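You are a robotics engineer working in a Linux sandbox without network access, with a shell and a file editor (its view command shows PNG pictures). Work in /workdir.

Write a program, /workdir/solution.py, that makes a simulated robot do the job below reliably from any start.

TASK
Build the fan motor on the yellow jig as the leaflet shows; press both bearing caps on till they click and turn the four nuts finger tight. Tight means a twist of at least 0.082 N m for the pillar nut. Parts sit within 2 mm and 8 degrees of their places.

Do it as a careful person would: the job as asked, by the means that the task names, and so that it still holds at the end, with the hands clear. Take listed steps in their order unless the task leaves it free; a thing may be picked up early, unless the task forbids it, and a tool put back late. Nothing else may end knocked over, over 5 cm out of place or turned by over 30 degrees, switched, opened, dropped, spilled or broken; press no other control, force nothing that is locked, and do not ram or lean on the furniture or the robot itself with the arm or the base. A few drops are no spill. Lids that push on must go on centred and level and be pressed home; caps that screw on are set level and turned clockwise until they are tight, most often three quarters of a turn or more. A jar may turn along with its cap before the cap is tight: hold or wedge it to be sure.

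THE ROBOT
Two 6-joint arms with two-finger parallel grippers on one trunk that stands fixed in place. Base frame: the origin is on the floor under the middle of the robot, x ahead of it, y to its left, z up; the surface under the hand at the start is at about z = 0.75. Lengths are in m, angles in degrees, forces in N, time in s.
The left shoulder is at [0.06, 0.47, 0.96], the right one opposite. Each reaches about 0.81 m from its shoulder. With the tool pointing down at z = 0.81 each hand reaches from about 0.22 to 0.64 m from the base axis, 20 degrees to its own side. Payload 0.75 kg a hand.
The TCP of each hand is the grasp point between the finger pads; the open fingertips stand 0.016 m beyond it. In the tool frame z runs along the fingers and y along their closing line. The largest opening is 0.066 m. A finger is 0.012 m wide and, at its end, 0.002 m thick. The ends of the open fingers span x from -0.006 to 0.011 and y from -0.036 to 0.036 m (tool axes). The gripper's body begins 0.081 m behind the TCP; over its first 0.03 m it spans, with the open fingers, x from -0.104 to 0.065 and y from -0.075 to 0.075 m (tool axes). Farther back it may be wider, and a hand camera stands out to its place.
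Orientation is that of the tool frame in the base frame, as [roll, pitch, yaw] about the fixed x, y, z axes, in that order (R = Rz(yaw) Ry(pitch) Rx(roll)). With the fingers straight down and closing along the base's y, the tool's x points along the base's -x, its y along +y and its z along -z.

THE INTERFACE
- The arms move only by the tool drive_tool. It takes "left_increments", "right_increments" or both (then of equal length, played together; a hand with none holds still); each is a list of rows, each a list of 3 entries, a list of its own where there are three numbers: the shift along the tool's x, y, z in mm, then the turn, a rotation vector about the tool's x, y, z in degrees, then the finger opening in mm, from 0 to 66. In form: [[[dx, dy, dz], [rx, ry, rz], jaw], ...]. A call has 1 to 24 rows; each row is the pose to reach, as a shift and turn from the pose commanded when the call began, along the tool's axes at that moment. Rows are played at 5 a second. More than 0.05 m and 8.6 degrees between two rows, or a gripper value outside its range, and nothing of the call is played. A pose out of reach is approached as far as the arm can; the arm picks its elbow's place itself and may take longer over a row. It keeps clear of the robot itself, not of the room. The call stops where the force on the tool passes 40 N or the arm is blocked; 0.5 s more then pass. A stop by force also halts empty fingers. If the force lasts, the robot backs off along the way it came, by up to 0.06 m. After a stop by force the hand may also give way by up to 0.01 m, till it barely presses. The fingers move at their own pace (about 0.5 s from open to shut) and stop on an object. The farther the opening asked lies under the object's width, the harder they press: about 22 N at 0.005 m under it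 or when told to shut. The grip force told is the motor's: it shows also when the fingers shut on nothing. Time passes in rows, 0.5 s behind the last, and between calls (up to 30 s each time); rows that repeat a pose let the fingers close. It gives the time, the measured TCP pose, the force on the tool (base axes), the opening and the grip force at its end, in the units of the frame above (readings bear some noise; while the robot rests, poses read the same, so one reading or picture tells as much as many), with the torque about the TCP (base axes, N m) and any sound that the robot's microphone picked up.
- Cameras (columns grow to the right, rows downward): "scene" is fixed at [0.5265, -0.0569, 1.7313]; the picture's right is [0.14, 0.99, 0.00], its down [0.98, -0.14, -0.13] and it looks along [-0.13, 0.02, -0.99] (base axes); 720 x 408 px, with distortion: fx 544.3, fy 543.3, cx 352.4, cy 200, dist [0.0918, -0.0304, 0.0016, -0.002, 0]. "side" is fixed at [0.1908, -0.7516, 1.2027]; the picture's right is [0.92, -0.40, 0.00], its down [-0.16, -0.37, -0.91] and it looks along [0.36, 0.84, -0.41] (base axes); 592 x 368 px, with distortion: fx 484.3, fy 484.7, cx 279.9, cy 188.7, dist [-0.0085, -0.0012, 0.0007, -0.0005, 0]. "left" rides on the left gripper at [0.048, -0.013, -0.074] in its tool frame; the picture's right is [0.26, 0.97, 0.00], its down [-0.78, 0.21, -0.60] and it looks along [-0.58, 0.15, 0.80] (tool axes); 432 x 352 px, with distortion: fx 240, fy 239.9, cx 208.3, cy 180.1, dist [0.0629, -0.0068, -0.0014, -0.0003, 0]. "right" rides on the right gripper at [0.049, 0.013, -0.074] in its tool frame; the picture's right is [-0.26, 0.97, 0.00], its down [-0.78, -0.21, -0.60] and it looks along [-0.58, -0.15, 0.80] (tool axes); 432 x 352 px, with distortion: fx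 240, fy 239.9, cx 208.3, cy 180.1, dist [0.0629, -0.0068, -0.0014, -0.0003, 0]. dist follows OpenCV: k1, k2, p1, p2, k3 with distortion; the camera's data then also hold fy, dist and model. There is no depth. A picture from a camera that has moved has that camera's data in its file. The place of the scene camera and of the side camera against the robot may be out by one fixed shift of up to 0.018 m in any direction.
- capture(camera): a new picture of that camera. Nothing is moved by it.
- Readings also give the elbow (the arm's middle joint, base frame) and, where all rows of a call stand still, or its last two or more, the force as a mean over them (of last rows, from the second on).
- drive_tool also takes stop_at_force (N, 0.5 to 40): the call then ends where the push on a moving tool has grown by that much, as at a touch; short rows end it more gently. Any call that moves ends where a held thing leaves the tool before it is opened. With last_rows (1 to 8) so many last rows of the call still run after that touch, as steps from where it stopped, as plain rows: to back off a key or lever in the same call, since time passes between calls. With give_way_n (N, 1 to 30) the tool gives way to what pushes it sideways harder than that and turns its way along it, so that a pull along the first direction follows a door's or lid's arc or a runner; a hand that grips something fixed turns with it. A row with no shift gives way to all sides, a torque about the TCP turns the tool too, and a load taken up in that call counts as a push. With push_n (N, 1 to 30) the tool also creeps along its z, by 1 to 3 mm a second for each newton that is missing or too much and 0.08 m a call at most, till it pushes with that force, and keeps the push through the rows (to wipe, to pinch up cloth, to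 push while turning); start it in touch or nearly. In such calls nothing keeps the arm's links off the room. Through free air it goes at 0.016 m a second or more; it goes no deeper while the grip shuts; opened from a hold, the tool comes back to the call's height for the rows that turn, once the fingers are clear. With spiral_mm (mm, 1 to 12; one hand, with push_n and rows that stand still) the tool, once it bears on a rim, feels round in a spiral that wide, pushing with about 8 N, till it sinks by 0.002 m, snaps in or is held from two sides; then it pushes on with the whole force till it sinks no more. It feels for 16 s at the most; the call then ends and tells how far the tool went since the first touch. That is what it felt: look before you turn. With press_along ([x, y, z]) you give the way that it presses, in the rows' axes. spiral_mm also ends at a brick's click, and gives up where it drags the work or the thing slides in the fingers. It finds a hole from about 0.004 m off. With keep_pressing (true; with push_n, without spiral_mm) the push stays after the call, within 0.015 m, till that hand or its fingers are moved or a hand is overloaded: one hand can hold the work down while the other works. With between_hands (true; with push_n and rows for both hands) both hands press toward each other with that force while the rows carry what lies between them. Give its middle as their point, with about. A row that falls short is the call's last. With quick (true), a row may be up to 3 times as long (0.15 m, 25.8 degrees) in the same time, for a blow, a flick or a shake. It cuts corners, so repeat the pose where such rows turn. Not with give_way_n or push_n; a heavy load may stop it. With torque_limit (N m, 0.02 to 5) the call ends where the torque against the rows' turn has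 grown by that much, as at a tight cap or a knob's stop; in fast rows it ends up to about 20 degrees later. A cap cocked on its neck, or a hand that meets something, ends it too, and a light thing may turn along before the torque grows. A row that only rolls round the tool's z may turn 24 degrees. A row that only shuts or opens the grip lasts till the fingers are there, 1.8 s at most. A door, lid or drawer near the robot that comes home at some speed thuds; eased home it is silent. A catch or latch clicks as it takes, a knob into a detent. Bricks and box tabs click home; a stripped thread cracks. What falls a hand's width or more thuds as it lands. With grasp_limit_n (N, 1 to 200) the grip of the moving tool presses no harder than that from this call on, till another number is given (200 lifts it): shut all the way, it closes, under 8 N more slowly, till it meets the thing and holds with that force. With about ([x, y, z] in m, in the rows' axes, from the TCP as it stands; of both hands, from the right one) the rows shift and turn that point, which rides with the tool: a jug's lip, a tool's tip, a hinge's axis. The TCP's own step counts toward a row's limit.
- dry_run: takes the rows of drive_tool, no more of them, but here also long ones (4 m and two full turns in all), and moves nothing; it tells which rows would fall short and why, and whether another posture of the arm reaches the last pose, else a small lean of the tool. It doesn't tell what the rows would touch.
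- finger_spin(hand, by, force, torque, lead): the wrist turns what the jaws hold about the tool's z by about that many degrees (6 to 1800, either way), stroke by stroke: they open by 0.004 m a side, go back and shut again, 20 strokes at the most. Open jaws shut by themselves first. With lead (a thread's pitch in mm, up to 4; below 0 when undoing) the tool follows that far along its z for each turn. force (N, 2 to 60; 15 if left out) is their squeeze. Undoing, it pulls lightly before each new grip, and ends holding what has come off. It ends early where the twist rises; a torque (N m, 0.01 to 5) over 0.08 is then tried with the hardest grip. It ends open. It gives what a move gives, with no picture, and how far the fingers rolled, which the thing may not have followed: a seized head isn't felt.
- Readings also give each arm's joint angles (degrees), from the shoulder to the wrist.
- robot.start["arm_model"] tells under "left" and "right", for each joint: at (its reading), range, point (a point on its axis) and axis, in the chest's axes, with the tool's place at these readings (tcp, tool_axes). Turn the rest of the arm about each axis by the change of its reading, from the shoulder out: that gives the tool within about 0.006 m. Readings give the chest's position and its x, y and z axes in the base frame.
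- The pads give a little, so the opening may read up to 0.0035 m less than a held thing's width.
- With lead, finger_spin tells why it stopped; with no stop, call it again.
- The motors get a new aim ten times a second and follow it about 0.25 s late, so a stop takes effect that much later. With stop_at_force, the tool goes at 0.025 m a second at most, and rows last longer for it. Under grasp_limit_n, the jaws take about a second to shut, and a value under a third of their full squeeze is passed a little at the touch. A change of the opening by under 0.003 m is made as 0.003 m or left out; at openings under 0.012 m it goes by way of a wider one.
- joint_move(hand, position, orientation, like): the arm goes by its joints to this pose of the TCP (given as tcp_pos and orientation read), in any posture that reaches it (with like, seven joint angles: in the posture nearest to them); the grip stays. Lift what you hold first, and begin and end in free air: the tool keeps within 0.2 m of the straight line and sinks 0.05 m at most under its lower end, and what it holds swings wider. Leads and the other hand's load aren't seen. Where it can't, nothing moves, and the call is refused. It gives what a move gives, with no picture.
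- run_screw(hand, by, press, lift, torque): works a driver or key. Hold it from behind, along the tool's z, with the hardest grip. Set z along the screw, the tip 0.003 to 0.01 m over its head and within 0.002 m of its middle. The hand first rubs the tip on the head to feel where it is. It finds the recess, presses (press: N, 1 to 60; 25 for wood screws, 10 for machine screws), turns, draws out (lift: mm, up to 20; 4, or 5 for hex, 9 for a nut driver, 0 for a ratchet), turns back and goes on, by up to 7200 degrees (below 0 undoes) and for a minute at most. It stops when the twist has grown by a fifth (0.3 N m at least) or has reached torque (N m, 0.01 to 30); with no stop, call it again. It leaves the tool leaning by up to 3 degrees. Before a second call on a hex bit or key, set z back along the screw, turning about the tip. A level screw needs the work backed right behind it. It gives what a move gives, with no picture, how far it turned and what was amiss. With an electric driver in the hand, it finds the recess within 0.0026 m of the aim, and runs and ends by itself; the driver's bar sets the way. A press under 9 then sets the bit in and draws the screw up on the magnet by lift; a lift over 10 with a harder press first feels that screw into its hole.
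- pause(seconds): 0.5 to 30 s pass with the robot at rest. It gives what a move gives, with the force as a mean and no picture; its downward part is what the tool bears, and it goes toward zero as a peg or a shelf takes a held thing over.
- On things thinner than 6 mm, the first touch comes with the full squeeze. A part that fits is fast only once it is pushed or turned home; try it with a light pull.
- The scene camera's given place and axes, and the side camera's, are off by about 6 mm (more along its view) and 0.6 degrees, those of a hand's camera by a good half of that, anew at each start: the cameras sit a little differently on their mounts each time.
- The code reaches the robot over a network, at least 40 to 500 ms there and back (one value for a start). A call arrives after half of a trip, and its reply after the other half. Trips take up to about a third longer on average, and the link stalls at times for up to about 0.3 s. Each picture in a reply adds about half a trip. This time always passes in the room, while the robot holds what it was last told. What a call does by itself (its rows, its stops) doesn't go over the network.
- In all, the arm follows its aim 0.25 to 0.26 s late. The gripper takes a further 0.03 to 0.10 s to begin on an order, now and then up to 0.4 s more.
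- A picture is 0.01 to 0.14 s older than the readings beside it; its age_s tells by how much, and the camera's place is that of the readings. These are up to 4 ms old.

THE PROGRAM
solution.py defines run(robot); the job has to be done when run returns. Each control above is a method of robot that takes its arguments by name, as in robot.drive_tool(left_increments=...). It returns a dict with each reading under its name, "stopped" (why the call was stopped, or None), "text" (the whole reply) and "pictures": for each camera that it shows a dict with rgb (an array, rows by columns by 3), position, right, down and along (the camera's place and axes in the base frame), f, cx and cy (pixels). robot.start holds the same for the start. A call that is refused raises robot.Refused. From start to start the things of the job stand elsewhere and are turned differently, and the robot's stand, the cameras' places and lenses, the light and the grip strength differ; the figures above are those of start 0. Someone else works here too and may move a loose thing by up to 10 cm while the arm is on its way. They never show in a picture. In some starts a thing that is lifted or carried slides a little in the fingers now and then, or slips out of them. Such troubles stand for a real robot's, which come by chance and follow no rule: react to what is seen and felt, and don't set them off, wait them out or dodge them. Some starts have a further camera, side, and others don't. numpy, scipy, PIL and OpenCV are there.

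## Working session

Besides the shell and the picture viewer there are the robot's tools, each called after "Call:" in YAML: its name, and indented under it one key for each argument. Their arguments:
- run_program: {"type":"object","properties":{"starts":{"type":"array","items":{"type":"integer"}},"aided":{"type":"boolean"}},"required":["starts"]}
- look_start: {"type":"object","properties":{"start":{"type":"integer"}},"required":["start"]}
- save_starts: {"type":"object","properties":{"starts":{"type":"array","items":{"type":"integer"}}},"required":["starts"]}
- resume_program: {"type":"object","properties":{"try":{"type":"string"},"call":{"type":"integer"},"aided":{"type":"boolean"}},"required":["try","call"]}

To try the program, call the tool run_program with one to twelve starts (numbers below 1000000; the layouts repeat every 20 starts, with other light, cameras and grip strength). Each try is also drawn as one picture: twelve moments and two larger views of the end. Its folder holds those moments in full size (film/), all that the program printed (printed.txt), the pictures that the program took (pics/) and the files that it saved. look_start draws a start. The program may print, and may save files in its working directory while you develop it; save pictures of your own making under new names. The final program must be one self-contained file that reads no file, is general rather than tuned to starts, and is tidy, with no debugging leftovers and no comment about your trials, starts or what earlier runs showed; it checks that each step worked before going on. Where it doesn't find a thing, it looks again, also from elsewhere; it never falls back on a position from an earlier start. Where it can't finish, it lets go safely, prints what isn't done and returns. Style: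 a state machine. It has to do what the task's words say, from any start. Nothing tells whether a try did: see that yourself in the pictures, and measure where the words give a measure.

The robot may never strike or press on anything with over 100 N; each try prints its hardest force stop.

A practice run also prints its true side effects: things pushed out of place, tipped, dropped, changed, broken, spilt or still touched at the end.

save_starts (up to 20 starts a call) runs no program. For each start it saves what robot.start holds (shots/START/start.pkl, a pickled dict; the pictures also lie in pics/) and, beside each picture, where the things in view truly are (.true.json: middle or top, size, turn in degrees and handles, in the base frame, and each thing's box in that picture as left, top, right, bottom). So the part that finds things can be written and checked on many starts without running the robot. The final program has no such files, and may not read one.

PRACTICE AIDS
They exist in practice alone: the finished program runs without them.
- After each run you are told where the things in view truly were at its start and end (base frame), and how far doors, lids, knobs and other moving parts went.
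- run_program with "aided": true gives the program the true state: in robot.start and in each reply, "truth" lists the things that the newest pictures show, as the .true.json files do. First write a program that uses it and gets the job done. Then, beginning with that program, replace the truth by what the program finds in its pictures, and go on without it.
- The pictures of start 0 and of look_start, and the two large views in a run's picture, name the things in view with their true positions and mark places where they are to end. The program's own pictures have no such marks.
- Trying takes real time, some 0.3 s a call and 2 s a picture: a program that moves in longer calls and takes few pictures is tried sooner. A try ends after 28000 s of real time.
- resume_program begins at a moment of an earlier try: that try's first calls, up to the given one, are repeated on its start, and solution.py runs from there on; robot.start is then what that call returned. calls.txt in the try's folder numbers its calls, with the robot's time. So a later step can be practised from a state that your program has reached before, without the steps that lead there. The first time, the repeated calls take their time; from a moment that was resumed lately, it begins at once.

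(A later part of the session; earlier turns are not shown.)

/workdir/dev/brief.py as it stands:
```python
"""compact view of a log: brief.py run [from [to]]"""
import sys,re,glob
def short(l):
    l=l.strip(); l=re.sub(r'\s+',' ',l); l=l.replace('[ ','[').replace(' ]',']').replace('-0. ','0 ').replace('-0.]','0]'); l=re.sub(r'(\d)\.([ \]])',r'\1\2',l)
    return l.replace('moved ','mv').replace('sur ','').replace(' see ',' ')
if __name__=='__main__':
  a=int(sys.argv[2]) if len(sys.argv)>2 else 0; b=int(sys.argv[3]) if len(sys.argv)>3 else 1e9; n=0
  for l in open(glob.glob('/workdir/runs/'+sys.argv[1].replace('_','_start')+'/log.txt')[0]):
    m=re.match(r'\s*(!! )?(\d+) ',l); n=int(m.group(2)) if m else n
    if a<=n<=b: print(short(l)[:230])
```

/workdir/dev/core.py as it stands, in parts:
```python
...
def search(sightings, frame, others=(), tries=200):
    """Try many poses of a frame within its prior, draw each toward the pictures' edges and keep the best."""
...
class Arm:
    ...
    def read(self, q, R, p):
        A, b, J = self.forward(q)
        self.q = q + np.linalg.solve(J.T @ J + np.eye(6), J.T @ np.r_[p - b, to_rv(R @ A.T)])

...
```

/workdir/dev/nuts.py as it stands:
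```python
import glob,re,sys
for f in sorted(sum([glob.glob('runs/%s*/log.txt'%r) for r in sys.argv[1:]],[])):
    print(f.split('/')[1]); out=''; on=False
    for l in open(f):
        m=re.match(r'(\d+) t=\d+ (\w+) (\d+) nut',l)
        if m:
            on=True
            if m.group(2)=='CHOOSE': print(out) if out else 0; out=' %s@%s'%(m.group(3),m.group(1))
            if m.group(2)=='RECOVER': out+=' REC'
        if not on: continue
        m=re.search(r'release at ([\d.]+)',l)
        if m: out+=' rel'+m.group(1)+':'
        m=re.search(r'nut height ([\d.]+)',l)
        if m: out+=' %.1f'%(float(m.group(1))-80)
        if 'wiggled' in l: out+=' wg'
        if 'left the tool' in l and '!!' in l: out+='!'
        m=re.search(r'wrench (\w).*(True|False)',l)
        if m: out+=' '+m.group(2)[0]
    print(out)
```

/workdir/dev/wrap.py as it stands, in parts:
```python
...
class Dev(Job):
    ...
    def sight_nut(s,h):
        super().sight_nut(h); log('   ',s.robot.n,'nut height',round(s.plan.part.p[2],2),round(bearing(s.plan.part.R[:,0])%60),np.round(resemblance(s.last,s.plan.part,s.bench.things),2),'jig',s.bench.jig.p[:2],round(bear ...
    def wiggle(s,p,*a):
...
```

```bash
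cd /workdir; grep -E "^(90[0-8]) " runs/056_start152/trace.txt | cut -c1-170; python3 dev/nuts.py 056 | cut -c1-220; for s in 141 142 145 146 148 149 150 151; do echo -n "$s: "; grep -o "jig \[.*" runs/056_start$s/log.txt | awk 'NR==1{f=$0}{l=$0}END{print f, l}'; done
```

```text
901 drive r 5 1589.0 [545.4 -87.7 894.4] [29.2, 57.2, 0.0, 33.7, 29.3, 81.7, -76.5] [5.4, 2.9, -2.0] -0.04 0.0197
902 drive r 12 1591.0 [541.8 -88.6 962.4] [29.2, 61.1, 0.0, 13.0, 29.4, 96.1, -68.8] [-1.2, 0.5, -0.2] -0.05 0.0197
903 joint r 0 1591.9 [541.8 -88.7 964. ] [29.2, 61.1, 0.0, 12.7, 29.5, 96.3, -68.7] [-0.7, -1.1, 0.2] -0.03 0.0197
904 drive r 2 1593.0 [541.8 -88.7 964. ] [29.2, 61.1, 0.0, 12.7, 29.5, 96.3, -68.7] [0.2, -0.4, -0.3] -0.07 0.0197
905 drive r 5 1594.8 [ 535.4  -92.2 1001.2] [29.2, 56.7, 0.0, 14.3, 29.5, 97.2, -67.9] [-2.2, -1.0, -0.1] -0.04 0.0197
906 drive r 12 1597.9 [ 529.2 -133.3 1058.1] [25.9, 50.0, 0.0, 15.9, 30.4, 103.1, -68.8] [-3.9, -1.7, -0.9] -0.05 0.0659
907 joint r 0 1598.8 [ 529.2 -133.4 1057.8] [25.9, 50.2, 0.0, 15.6, 30.4, 103.3, -68.8] [-3.2, -0.7, -0.7] -0.03 0.0659
056_start141
 15@556 rel91.7: 11.5 10.5 9.8 9.0 8.2 7.4 6.8 6.8 F 6.7 T 6.7 T 6.7
 16@689 rel91.6: 11.4 10.4 9.7 8.8 7.9 7.2 6.6 6.7 T 6.7 T 6.7
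 17@826 rel91.4: 11.6 10.7 9.8 9.0 8.2 7.4 6.9 6.9 T 6.9 T 6.9
 18@976 rel91.1: 11.2 10.3 9.5 8.7 7.9 7.1 6.7 T 6.6 T 6.6
056_start142
 15@618 rel91.8: 11.9 11.0 10.2 9.3 8.3 7.5 6.8 6.8 F 6.9 F 6.9 F 6.8 F 6.8 F 6.8 T 6.8 F 6.8 T 6.8
 16@811 rel91.6: 11.7 11.0 10.2 9.4 8.7 7.9 7.4 7.4 T 7.3 T 7.4
 17@945 rel92.1: 12.2 11.5 10.7 9.9 9.1 8.3 7.7 7.6 T 7.6 T 7.7
 18@1091 rel92.5: 12.1 10.9 10.1 9.3 8.5 7.8 7.3 T 7.3 T 7.3
056_start143

056_start144
 15@617 rel90.7: 11.5 10.7 10.0 9.3 8.4 7.8 6.9 6.7 T 6.8 T 6.8
 16@741 rel91.5: 11.2 10.4 9.6 8.7 8.0 7.2 6.6 6.6 F 6.5 T 6.6 T 6.7
 17@886 REC rel91.2: 11.2 11.3 REC REC REC REC REC REC
056_start145
 15@558 rel92.3: 11.3 10.4 9.6 8.8 8.0 7.2 6.6 6.6 F 6.6 T 6.6 T 6.6
 16@709 rel91.4: 11.5 10.6 9.8 9.0 8.1 7.4 6.8 6.7 T 6.8 T 6.9
 17@830 rel90.6: 10.9 10.1 9.4 8.5 7.7 7.0 6.5 6.4 F 6.4 T 6.5 T 6.5
 18@969 rel91.5: 11.7 10.4 9.6 8.9 8.0 7.2 6.8 T 6.7 T 6.7
056_start146
 15@575 rel90.0: 11.3 10.4 9.5 8.8 8.1 7.3 6.8 6.8 F 6.8 F 6.8 T 6.7 T 6.7
 16@718 rel91.9: 11.7 10.8 9.9 9.2 8.2 7.4 6.9 6.9 F 6.9 T 6.8 T 6.8
 17@854 rel90.7: 10.9 10.1 9.4 8.6 7.8 7.0 6.4 6.4 T 6.3 T 6.4
 18@994 rel91.5: 11.6 10.3 9.4 8.6 7.8 7.0 6.6 6.7 T 6.5 T 6.5
056_start147

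056_start148
 15@619 rel91.3: 11.6 10.5 9.7 9.0 8.2 7.4 6.8 6.7 F 6.7 T 6.7 T 6.7
 16@766 rel91.4: 11.6 10.6 9.8 9.0 8.2 7.5 7.0 6.9 F 6.9 T 6.8 T 6.8
 17@898 rel91.7: 11.8 10.8 10.0 9.2 8.4 7.6 7.1 7.1 F 7.0 T 7.1 T 7.0
 18@1046 rel91.3: 11.7 10.7 10.0 9.1 8.3 7.5 7.0 T 7.0 T 7.0
056_start149
 15@575 rel90.3: 11.5 10.4 9.6 8.7 7.7 6.8 6.2 6.4 F 6.5 T 6.5 T 6.5
 16@743 wg wg rel91.3: 11.2 10.6 10.3 9.6 9.0 8.3 7.7 7.1 6.6 6.7 F 6.5 T 6.6 T 6.6
 17@901
 17@908 REC
 17@913
 17@920 wg rel91.6: 11.1 10.2 9.5 8.6 7.8 7.0 6.6 T 6.5 T 6.5
 18@1047 wg wg rel93.1: 10.9 9.9 9.1 8.4 7.5 6.8 6.3 6.3 T 6.3 T 6.2
056_start150
 15@601 rel91.2: 11.4 10.5 9.7 8.9 8.1 7.2 6.6 6.7 F 6.7 T 6.8 T 6.7
 16@741 rel91.9: 11.7 10.7 9.8 9.0 8.2 7.5 7.0 6.9 F 6.9 T 7.1 T 7.0
 17@875 rel91.5: 11.6 10.5 9.7 8.8 8.0 7.3 6.7 6.8 T 6.7 T 6.7
 18@1025 wg rel91.4: 11.5 10.4 9.6 8.8 8.0 7.2 6.8 T 6.7 T 6.7
056_start151
 15@552 rel91.4: 11.4 10.5 9.7 8.9 8.1 7.3 6.7 6.7 F 6.7 T 6.7 T 6.8
 16@732 rel91.6: 11.2 10.5 9.7 9.0 8.2 7.2 6.8 6.7 T 6.8 F 6.9 T 6.7
 17@870 rel91.7: 11.1 10.3 9.5 8.6 7.9 7.2 6.5 6.5 F 6.5 T 6.5 T 6.6
 18@1016 rel91.1: 11.1 10.2 9.3 8.5 7.7 6.9 6.5 T 6.5 T 6.5
056_start152
 15@625 rel92.0: 12.0 11.3 10.6 9.8 9.0 8.3 7.7 7.6 T 7.6 T 7.7
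 16@766 wg rel91.8: 12.4 11.4 10.5 9.7 8.8 8.0 7.5 F 7.5 T 7.4 T 7.3 REC REC
 16@909
 16@945 REC REC REC REC REC
141: jig [510.31 -55.79] 0.1 jig [511.16 -54.14] 0.9
142: jig [519.18 -57.05] 0.7 jig [519.4  -55.03] 0.9
145: jig [528.62 -65.05] 1.3 jig [530.02 -65.33] 1.8
146: jig [514.83 -59.61] 0.7 jig [516.53 -58.63] -0.0
148: jig [513.66 -54.42] 1.4 jig [514.92 -54.36] 1.0
149: jig [523.16 -65.41] 0.8 jig [522.09 -58.64] 20.0
150: jig [519.37 -57.75] -0.8 jig [522.29 -57.48] 0.1
151: jig [524.87 -57.14] 1.7 jig [526.88 -54.2 ] 4.7
```

```bash
cd /workdir; grep -E "nut height|CHOOSE|rehearsed|wrench|wiggled" runs/056_start149/log.txt | sed -n '/CHOOSE 15/,$p' | sed 's/  */ /g; s/nut height/h/' | cut -c1-150
```

```text
575 t=881 CHOOSE 15 nut
 612 h 91.51 42 [ 0.75 0.26 299.21] jig [523.16 -65.41] 0.8
 637 rehearsed l [ 50. 60. -22.] [-0.1 -0.26 -0.12 0.37 0.23 0.24 0.17 0.12 -0.35 -0.32 -0.11 -0.27]
 646 h 90.42 43 [ 0.84 0.1 254.87] jig [523.7 -64.34] 1.8
 658 h 89.6 42 [ 0.84 0.14 256.17] jig [523.84 -62.83] 5.0
 670 h 88.74 38 [ 0.8 0.1 260.5] jig [524.08 -61.87] 6.1
 682 h 87.7 36 [ 0.81 0.12 293.77] jig [524.54 -61.12] 7.5
 692 h 86.8 33 [ 0.8 0.13 295.57] jig [525.45 -59.45] 10.8
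 702 h 86.22 58 [ 0.79 0.14 280.91] jig [525.79 -58.07] 14.4
 712 h 86.43 51 [ 0.85 0.05 298.12] jig [524.87 -58. ] 15.9
 725 wrench l [ 50. 60. -22.] idle 0.04 False [ 0.12 0.08 -0.02 -0.12 0.11 0.14 0.25 0.24 0.27] [12.8 12.2 11.9 11.2 11.1 11.1 11.1 11.1 11.1]
 727 h 86.48 30 [ 0.79 0.19 255.08] jig [524.82 -57.96] 16.0
 732 wrench l [ 50. 60. -22.] idle 0.04 True [0.3 0.34 0.2 ] [11.2 11.6 12.1]
 734 h 86.48 33 [ 0.6 0.21 292.01] jig [524.72 -57.89] 15.9
 739 wrench l [ 50. 60. -22.] idle 0.04 True [0.22 0.29 0.26] [11.1 11.2 11.9]
 741 h 86.54 13 [ 0.76 0.15 293.78] jig [524.93 -58.13] 15.7
743 t=1290 CHOOSE 16 nut
 768 wiggled 94.9 -> 94.5 [2. 0.7 0.1]
 775 wiggled 94.9 -> 91.7 [9.4 4.4 1. ]
 780 h 91.15 42 [ 0.82 0.76 292.5 ] jig [525.34 -58.18] 16.2
 805 rehearsed r [45. 45. 94.] [-0.11 -0.24 0.18 0.11 0.15 0.01 0.07 0.01 -0.11 -0.06 -0.1 -0.38]
 814 h 90.62 0 [ 0.7 0.19 290.21] jig [525.66 -57.98] 16.4
 822 h 90.32 10 [ 0.79 0.14 290.52] jig [525.48 -58.09] 16.1
 830 h 89.59 51 [ 0.75 0.33 291.78] jig [525.75 -58.03] 16.3
 838 h 89.02 10 [ 0.78 0.1 288.54] jig [525.76 -58.36] 16.3
 846 h 88.32 37 [ 0.76 0.45 291.03] jig [526.25 -58.31] 16.2
 854 h 87.73 38 [ 0.76 0.55 290.33] jig [526.51 -57.94] 15.8
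 862 h 87.08 37 [ 0.8 0.47 288.82] jig [526.6 -57.82] 16.0
 870 h 86.63 55 [ 0.77 0.21 292.35] jig [526.72 -58.03] 15.8
 878 h 86.65 53 [ 0.74 0.31 291.38] jig [526.71 -57.93] 15.8
 887 wrench r [45. 45. 94.] idle 0.03 False [ 0.12 0.07 -0.07 0.16 0.24 0.27 0.31] [12.4 12.1 11.2 11.1 11.1 11.1 11.2]
 889 h 86.52 37 [ 0.65 0.42 294.23] jig [526.76 -58.04] 16.1
 892 wrench r [45. 45. 94.] idle 0.03 True [0.23] [12.6]
 894 h 86.58 35 [ 0.72 0.54 294.09] jig [526.84 -57.96] 15.8
 897 wrench r [45. 45. 94.] idle 0.03 True [0.24] [12.6]
 899 h 86.63 35 [ 0.75 0.55 293.51] jig [526.79 -57.97] 15.8
901 t=1706 CHOOSE 17 nut
908 t=1725 CHOOSE 17 nut
913 t=1736 CHOOSE 17 nut
920 t=1751 CHOOSE 17 nut
 943 wiggled 94.2 -> 91.7 [-10.2 -8.5 3.9]
 949 h 91.06 38 [ 0.89 0.19 261.98] jig [526.38 -58.12] 16.2
 974 rehearsed r [25. 60. 57.] [-0.06 -0.17 0.22 0.08 0.03 0.06 0.05 0.01 -0.1 -0.07 -0.09 -0.13]
 983 h 90.19 42 [ 0.86 0.08 283.28] jig [525.85 -58.03] 17.1
 993 h 89.47 43 [ 0.8 0.06 281.43] jig [525.67 -58.25] 17.1
 1001 h 88.62 43 [ 0.78 0.06 280.74] jig [524.94 -57.91] 17.7
 1009 h 87.79 40 [ 0.84 0.04 284.62] jig [524.62 -57.76] 18.3
 1017 h 86.96 40 [ 0.8 0.06 285.92] jig [523.72 -57.64] 19.7
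 1027 h 86.56 25 [ 0.81 0.29 283.97] jig [522.82 -57.56] 20.6
 1038 wrench r [25. 60. 57.] idle 0.02 True [-0.05 0.04 0.12 0.2 0.22 0.19 0.25 0.34 0.28] [11.6 11.2 11.1 11.1 11.2 11.2 11.2 11.2 11.7]
 1040 h 86.45 48 [ 0.86 0.11 281.77] jig [523.06 -57.83] 20.5
 1043 wrench r [25. 60. 57.] idle 0.02 True [0.19] [12.2]
 1045 h 86.52 47 [ 0.83 0.08 282.38] jig [523.08 -57.92] 20.6
1047 t=2082 CHOOSE 18 nut
 1072 wiggled 97.4 -> 96.6 [4.5 1.9 6.2]
 1089 wiggled 94.4 -> 91.1 [2.1 1.1 1. ]
 1096 h 90.9 15 [ 0.86 0.51 259.36] jig [523.08 -57.23] 20.6
 1141 rehearsed r [ 25. 120. 105.] [-0.05 -0.1 0.4 0.06 -0. 0.09 0.24 -0.05 -0.1 -0.17 -0.13 -0.05]
 1151 h 89.88 28 [ 0.76 0.38 279.97] jig [523.12 -57.59] 20.5
 1159 h 89.11 25 [ 0.79 0.45 280.51] jig [522.82 -57.79] 20.4
 1167 h 88.37 27 [ 0.84 0.41 281.39] jig [522.52 -58.01] 20.3
 1175 h 87.52 23 [ 0.86 0.47 283.04] jig [522.46 -58.14] 20.1
 1183 h 86.75 30 [ 0.81 0.45 280.27] jig [522.37 -58.36] 20.1
 1191 h 86.27 5 [ 0.81 0.39 281.89] jig [522.27 -58.54] 20.1
 1199 h 86.29 49 [ 0.85 0.62 280.72] jig [522.22 -58.38] 20.1
 1202 wrench r [ 25. 120. 105.] idle 0.01 True [0.17] [12.8]
 1204 h 86.26 49 [ 0.85 0.66 279.94] jig [522.04 -58.36] 20.0
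 1207 wrench r [ 25. 120. 105.] idle 0.01 True [0.23] [12.8]
 1209 h 86.24 47 [ 0.87 0.64 280.43] jig [522.09 -58.64] 20.0
```

```bash
cd /workdir; python3 -c "
import cv2; i=cv2.imread('runs/056_start149/film.png'); print(i.shape); h=i.shape[0]; cv2.imwrite('v/a.png', i[int(h*.55):])"
```

```text
(1000, 1280, 3)
```

View /workdir/v/a.png

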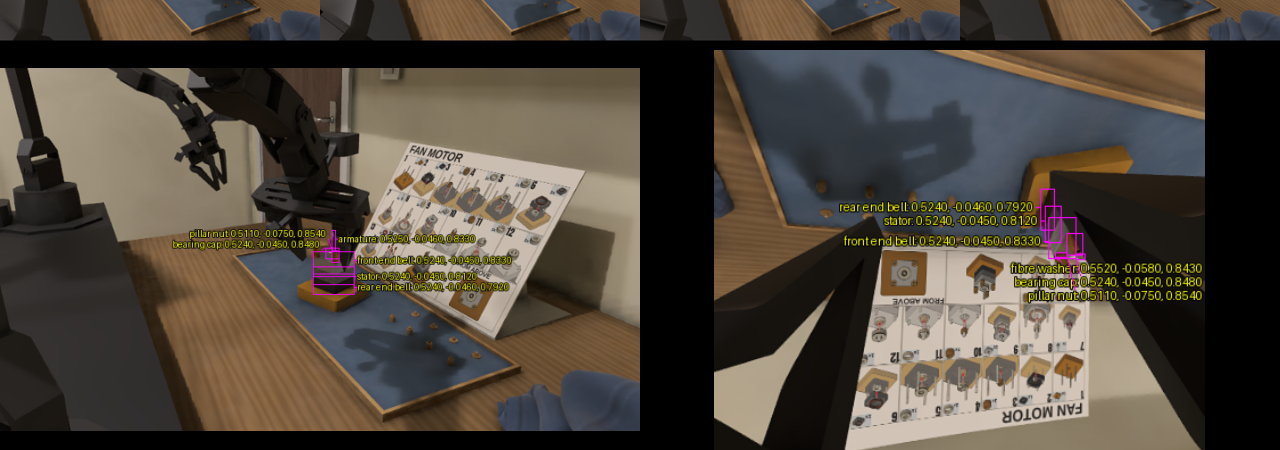

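```bash
cd /workdir; python3 dev/brief.py 056_142 140 215 | grep -v "settle" | cut -c1-190; grep -c . runs/056_start142/log.txt; grep -E "heard" runs/056_start142/log.txt | cut -c1-150; grep -E "^(19[0-9]|20[0-9]) " runs/056_start142/trace.txt | cut -c1-130;  python3 dev/brief.py 054_137 460 500 | cut -c1-170
```

```text
142 l 0.42/2279 [0.1 0.2 -0.2] 0.0 r 0.54/1763 [-0.1 0 0.1] 0.0 | felt 0.51 0.10 316 mv[0.3 0 0.2] [1 -1 -1] at [-1 -0.1 41.3] [-2 1 17] | bush 0.52 0.11 39 mv[-0.1 0 0] [0 0 0] at [-0.3 -0.
148 l 0.44/2309 [-0.1 -0.1 0.4] 0.1 r 0.54/1769 [-0.1 0 0] 0.0 | felt 0.58 0.05 313 mv[0.4 0.4 -0.2] [1 1 -1] at [-0.7 -0.3 41.6] [-2 2 17] | bush 0.53 0.13 52 mv[0.1 0 0] [0 0 0] at [-0.2 -
149 sink 10.6 [2.33 -0.04 -4.96] F [-8.2 10 5.8]
150 wiggled 36.7 -> 33.6 [9 -10.4 -1.9]
151 release at 31.7 low 29 [-3.7 2.2 4.5]
155 t=252 CHECK 2 felt
157 l 0.52/3260 [-0.9 0 -0.1] 0.1 r 0.67/1983 [-0.3 -0.2 0.2] 0.2 | felt 0.77 0.73 193 mv[-0.7 0.3 1] [-2 0 0] at [-0.8 0.2 31.4] [-2 0 2]
157 t=252 NEXT 2 felt
>>> step 3 is done: felt
157 t=252 CHOOSE 3 cap
plan 0.30 left [506.68 179.05 755.79] 37 -65 -43 None
157 t=252 PICK 3 cap
159 l 0.56/1062 [-0.3 1 0.1] 0.1 | cap 0.66 0.81 348 mv[-0.5 -0.5 0] [0 0 0] at [-13.7 235.7 0] [0 0 0]
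167 l 0.65/781 [0.1 0 0.3] 0.0 | cap 0.81 0.78 310 mv[-0.2 0.2 -0.1] [0 0 0] at [-16.5 235.4 29.2] [0 0 0]
167 t=266 FIT 3 cap
171 l 0.55/2559 [-0.2 -1 -0.4] 0.2 r 0.59/2093 [-0.1 0.4 0.1] 0.2 | cap 0.67 0.61 469 mv[0.7 -0.1 -0.9] [1 1 -1] at [-0.8 1.1 112.2] [0 1 22]
182 l 0.44/2500 [0.5 0.3 0] 0.1 r 0.59/1677 [-0.1 0 0.1] 0.1 | cap 0.71 0.60 410 mv[-0.1 -0.1 0.2] [0 -1 0] at [1.6 0 47.3] [-2 1 22]
192 l 0.46/2124 [0 -0.2 0.2] 0.0 r 0.62/1631 [0 0 0] 0.1 | cap 0.71 0.52 417 mv[-0.4 0.1 0] [0 -1 0] at [0.2 1.6 38.1] [-1 0 22]
202 l 0.46/2168 [0 0.1 -0.1] 0.0 r 0.56/1649 [-0.1 0 0] 0.0 | cap 0.67 0.54 412 mv[-0.4 0.2 0.6] [0 0 0] at [-0.7 0.8 37.8] [-1 0 22]
203 sink 7.6 [0.55 0.07 -6.62] F [-5.4 7.4 0.7]
204 release at 31.5 low 28.7 [7.4 -9 -3.2]
207 t=316 CHECK 3 cap
209 l 0.54/3015 [-0.3 0.1 0.2] 0.1 r 0.57/1892 [-0.2 -0.1 -0.1] 0.0 | cap 0.65 0.85 381 mv[-0.3 -0.3 0.8] [1 0 0] at [0.1 0.3 30.2] [1 0 2]
209 t=316 PRESS 3 cap
212 l 0.47/2375 [0.3 0.2 -0.4] 0.1 r 0.59/1690 [0.1 0 0] 0.0 | cap 0.74 0.75 407 mv[-0.2 0.1 -0.2] [0 0 0] at [-0.2 0.4 30] [0 0 2]
!! 215 joint_move None ['heard: snap']
562
   !! 215 joint_move None ['heard: snap']
   !! 492 drive_tool None ['heard: snap']
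190 joint l 0 297.5 [523.1 -50.2 815.6] [48.9, 62.1, 0.0, 40.6, -2.8, 43.6, 10.0] [-5.5, 7.6, 0.9] -0.01 0.0283
193 joint l 0 299.6 [523.3 -52.  829.6] [49.2, 60.2, 0.0, 42.2, -4.2, 42.5, 10.9] [7.0, -8.3, -1.5] 0.0 0.0281
194 joint l 0 300.6 [523.7 -50.5 815.8] [48.9, 62.2, 0.0, 40.5, -3.2, 43.5, 10.5] [-6.5, 6.9, 1.5] 0.0 0.0281
195 joint l 0 301.5 [523.6 -51.9 828.9] [49.2, 60.5, 0.0, 41.7, -4.1, 42.9, 10.9] [4.2, -3.9, -1.7] 0.03 0.0281
196 joint l 0 302.4 [523.1 -50.6 819. ] [48.9, 61.6, 0.0, 41.0, -2.8, 43.3, 9.9] [-3.1, 3.9, 1.2] 0.0 0.0281
197 joint l 0 303.4 [523.2 -51.6 829.2] [49.2, 60.4, 0.0, 41.9, -3.9, 42.9, 10.7] [8.4, -8.6, -2.2] 0.02 0.0281
198 joint l 0 304.3 [524.7 -52.5 826.5] [48.9, 61.3, 0.0, 40.6, -2.8, 43.4, 10.1] [-10.0, 11.2, 7.1] 0.11 0.0281
199 joint l 0 305.3 [522.4 -51.7 828.9] [48.8, 60.0, 0.0, 42.7, -1.8, 42.1, 9.4] [8.0, -10.0, -2.7] 0.01 0.0281
200 joint l 0 306.3 [521.6 -50.7 815.9] [49.0, 61.6, 0.0, 41.6, -2.8, 42.9, 10.0] [-5.2, 5.8, 1.6] 0.02 0.0281
203 drive l 3 308.8 [522.2 -50.6 809.1] [49.4, 63.0, 0.0, 39.9, -4.9, 44.0, 12.2] [-5.4, 7.4, 0.7] -0.01 0.0281
204 drive l 3 310.1 [522.  -51.9 809.2] [49.1, 62.1, 0.0, 42.3, -3.1, 41.0, 10.3] [7.4, -9.0, -3.2] -0.02 0.0281
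205 drive l 2 311.5 [523.2 -50.3 809.3] [48.8, 62.0, 0.0, 42.4, -2.6, 41.2, 10.0] [4.7, -4.3, -4.4] -0.03 0.0331
206 drive l 5 313.2 [523.1 -49.7 826.3] [48.9, 61.0, 0.0, 40.8, -2.9, 44.3, 10.2] [1.2, -0.1, -4.9] 0.0 0.0338
207 drive l 12 316.3 [491.7 -22.2 889.9] [49.5, 44.2, 0.0, 61.1, -4.0, 40.1, 11.5] [6.6, -6.9, -1.2] -0.01 0.066
461 l 0.76/1568 [0.2 0 0.4] 0.1 r 0.54/1042 [0.3 -0.6 -1] 0.2 | washer 0.50 0.02 72 mv[0.1 0 0.5] [0 1 0] at [22.9 23.1 110.9] [0 1 61]
463 settle r 2 [-0.39 -0.07 -1.29]
465 l 0.77/1422 [0.1 0.1 0] 0.0 r 0.48/1248 [-0.5 0 0] 0.0 | washer 0.38 0.02 73 mv[0.1 -0.1 0.1] [0 0 0] at [21.8 22 98] [0 1 61]
467 l 0.77/1421 [0 0.1 0] 0.0 r 0.51/1253 [-0.1 -0.1 0] 0.0 | washer 0.54 0.01 75 mv[0 -0.4 1] [-1 -10 0] at [22.3 22.1 96.9] [3 -9 61]
469 settle r 2 [0.36 -0.03 0.17]
471 l 0.76/1466 [0 -0.1 0.1] 0.0 r 0.50/1105 [-0.7 -0.4 -0.3] 0.0 | washer 0.56 0.02 91 mv[-0.1 -0.1 0.3] [0 0 0] at [22.7 22.3 99.4] [0 0 61]
473 settle r 2 [0.32 -0.07 0.12]
475 l 0.76/1482 [0 0 0] 0.0 r 0.50/1091 [-0.1 0 0.1] 0.0 | washer 0.53 0.03 97 mv[-0.1 0 0.1] [0 0 0] at [23 22.7 100.2] [0 0 61]
476 sink 11.9 [-1.7 0.07 -8.47] F [7.4 6.2 2.4]
477 release at 92.2 low 88 [-10.4 -9 4.5]
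480 t=710 CHECK 11 washer
482 l 0.71/1667 [0 0.1 -0.1] 0.0 r 0.63/931 [0.2 0.2 0.2] 0.0 | washer 0.31 0.14 137 mv[-0.1 0.7 1.5] [0 0 0] at [22 23.6 85.1] [0 0 1]
482 t=710 NEXT 11 washer
>>> step 12 is done: washer
482 t=710 CHOOSE 12 washer
plan 0.64 right [580.35 -273.75 767.62] 22 20 76 None
482 t=710 PICK 12 washer
484 r 0.66/850 [0.3 0.2 0.6] 0.1 | washer 0.82 0.34 169 mv[-0.2 -0.1 0] [0 0 0] at [52.1 -209.2 10.4] [0 0 0]
487 settle r 3 [0.12 0 -0.22]
490 r 0.66/746 [0 0 0] 0.0 | washer 0.60 0.07 124 mv[0.4 0 0.5] [0 2 0] at [51.7 -208.9 40.3] [-1 1 0]
490 t=723 FIT 12 washer
494 l 0.64/1353 [0 0.1 -0.2] 0.2 r 0.69/1478 [0.6 0 0] 0.2 | washer 0.52 0.05 178 mv[0 -0.1 0.6] [0 -2 0] at [23.8 -22.2 110] [1 -1 56]
```

```bash
cd /workdir; for f in runs/05[146]_start*/log.txt; do python3 - $f <<'E'
import sys,re
L=open(sys.argv[1]).read().split('\n'); o=sys.argv[1][5:17]
for i,l in enumerate(L):
    m=re.match(r'\d+ t=\d+ PRESS (\d+)',l)
    if m:
        z=[];h=''
        for k in L[i+1:]:
            if re.match(r'\d+ t=',k): break
            n=re.search(r'\| cap .* at \[(.*?)\]',k)
            if n: z.append(n.group(1).split()[2])
            if 'heard' in k: h+=k.split()[2][0]
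        o+='  %s %s %s'%(m.group(1),'>'.join(z),h)
print(o)
E
done; grep -E "^(21[0-9]|22[0-2]) " runs/056_start142/trace.txt | cut -c1-130
```

```text
051_start122  3 29.8>28.8 d  10 85.1>83.9 d
051_start123  3 30.1>28.9 d  10 85.9>84.5 d
051_start124  3 29.6>28.5 d  10 85.1>84.2 d
051_start125  3 29.7>28.7 d  10 85.6>84.5 d
051_start126  3 29.8>28.5 d  10 85.7>84.4 d
051_start127  3 29.7>29. d  10 85.3>85.1 
051_start128  3 29.8>28.6 d  10 85.8>84.4 d
051_start129  3 29.6>28.6 d  10 85.2>84.1 d
051_start130  3 29.6>28.8 d  10 85.9>84.5 d
051_start131  3 29.7>28.7 d  10 85.2>84.1 d
054_start122  3 29.5>28.7 d  10 85.4>85.5 
054_start126  3 29.8>28.8 d  10 85.6>84.3 d
054_start129  3 29.4>28.2 d  10 85.5>84.4 d
054_start132  3 29.8>28.7 d  10 85.4>84.2 d
054_start133
054_start134  3 29.5>28.6 d  10 85.6>84.3 d
054_start135  3 29.6>28.5 d  10 85.6>84.5 d
054_start136  3 30.1>29.5 d  10 85.9>84.6 d
054_start137  3 29.6>28.6 d  10 84.9>85. 
054_start138  3 29.7>28.7 d  10 85.3>84. d
054_start139  3 29.6>28.4 d  10 85.5>84.1 d
054_start140  3 29.5>28.4 d  10 85.6>84.3 d
056_start141  3 29.7>28.6 d  10 85.6>84.4 d
056_start142  3 30.>30.2 j  10 85.6>84.7 d
056_start143  3 29.7>28.9 d
056_start144  3 29.7>28.8 d  10 85.3>84.2 d
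056_start145  3 29.8>28.6 d  10 85.5>84.3 d
056_start146  3 29.7>28.7 d  10 85.5>84.2 d
056_start147  3 29.9>29.5 d  10 85.>83.9 d
056_start148  3 29.8>28.8 d  10 85.5>84.2 d
056_start149  3 29.8>28.7 d  10 85.2>84. d
056_start150  3 29.7>28.6 d  10 85.6>84.3 d
056_start151  3 29.6>28.8 d  10 85.3>84.2 d
056_start152  3 29.9>28.7 d  10 85.9>84.8 d
210 drive l 11 320.4 [522.  -52.7 821.2] [49.1, 61.9, 0.0, 40.1, -2.8, 44.2, 10.2] [-2.7, 3.2, 2.0] 0.01 0.0177
213 joint l 0 322.6 [521.  -54.7 822.2] [49.0, 62.0, 0.0, 39.6, -1.3, 44.4, 9.4] [-5.6, 7.1, 1.4] 0.0 0.0177
214 joint l 0 323.5 [523.7 -52.5 814.7] [49.0, 62.0, 0.0, 41.4, -2.8, 41.9, 10.2] [-1.3, 0.9, 3.0] 0.02 0.0177
215 joint l 0 324.5 [522.3 -56.4 831.5] [48.9, 60.3, 0.0, 41.9, -1.1, 41.9, 8.5] [7.2, -8.2, -1.9] 0.01 0.0177
216 joint l 0 325.4 [523.8 -52.7 817.2] [49.0, 62.1, 0.0, 40.8, -2.8, 42.6, 10.2] [-5.6, 8.0, 0.8] 0.0 0.0177
217 drive l 2 326.5 [524.2 -53.4 814.7] [49.2, 62.6, 0.0, 40.0, -3.7, 42.9, 11.0] [-4.5, 4.5, 1.4] 0.02 0.0177
218 drive l 2 327.6 [524.4 -53.5 814.4] [49.2, 63.1, 0.0, 38.9, -4.1, 43.9, 11.4] [-5.8, 6.6, 10.7] -0.04 0.0177
219 drive l 2 328.7 [524.4 -53.4 814.3] [49.2, 63.1, 0.0, 39.0, -4.1, 43.8, 11.4] [-0.4, -0.5, 17.8] -0.01 0.0177
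220 drive l 2 329.8 [524.4 -53.9 814.6] [49.2, 63.3, 0.0, 38.6, -4.0, 44.1, 11.0] [-3.6, 3.8, 3.2] -0.11 0.0175
221 drive l 5 331.4 [524.7 -55.1 840.8] [49.2, 61.1, 0.0, 38.1, -3.6, 46.1, 10.6] [3.6, -3.5, -2.1] -0.01 0.0177
222 drive l 12 334.5 [493.3 -25.5 899.2] [49.7, 44.5, 0.0, 58.7, -4.3, 42.2, 11.9] [7.3, -8.2, -1.3] 0.04 0.0658
```

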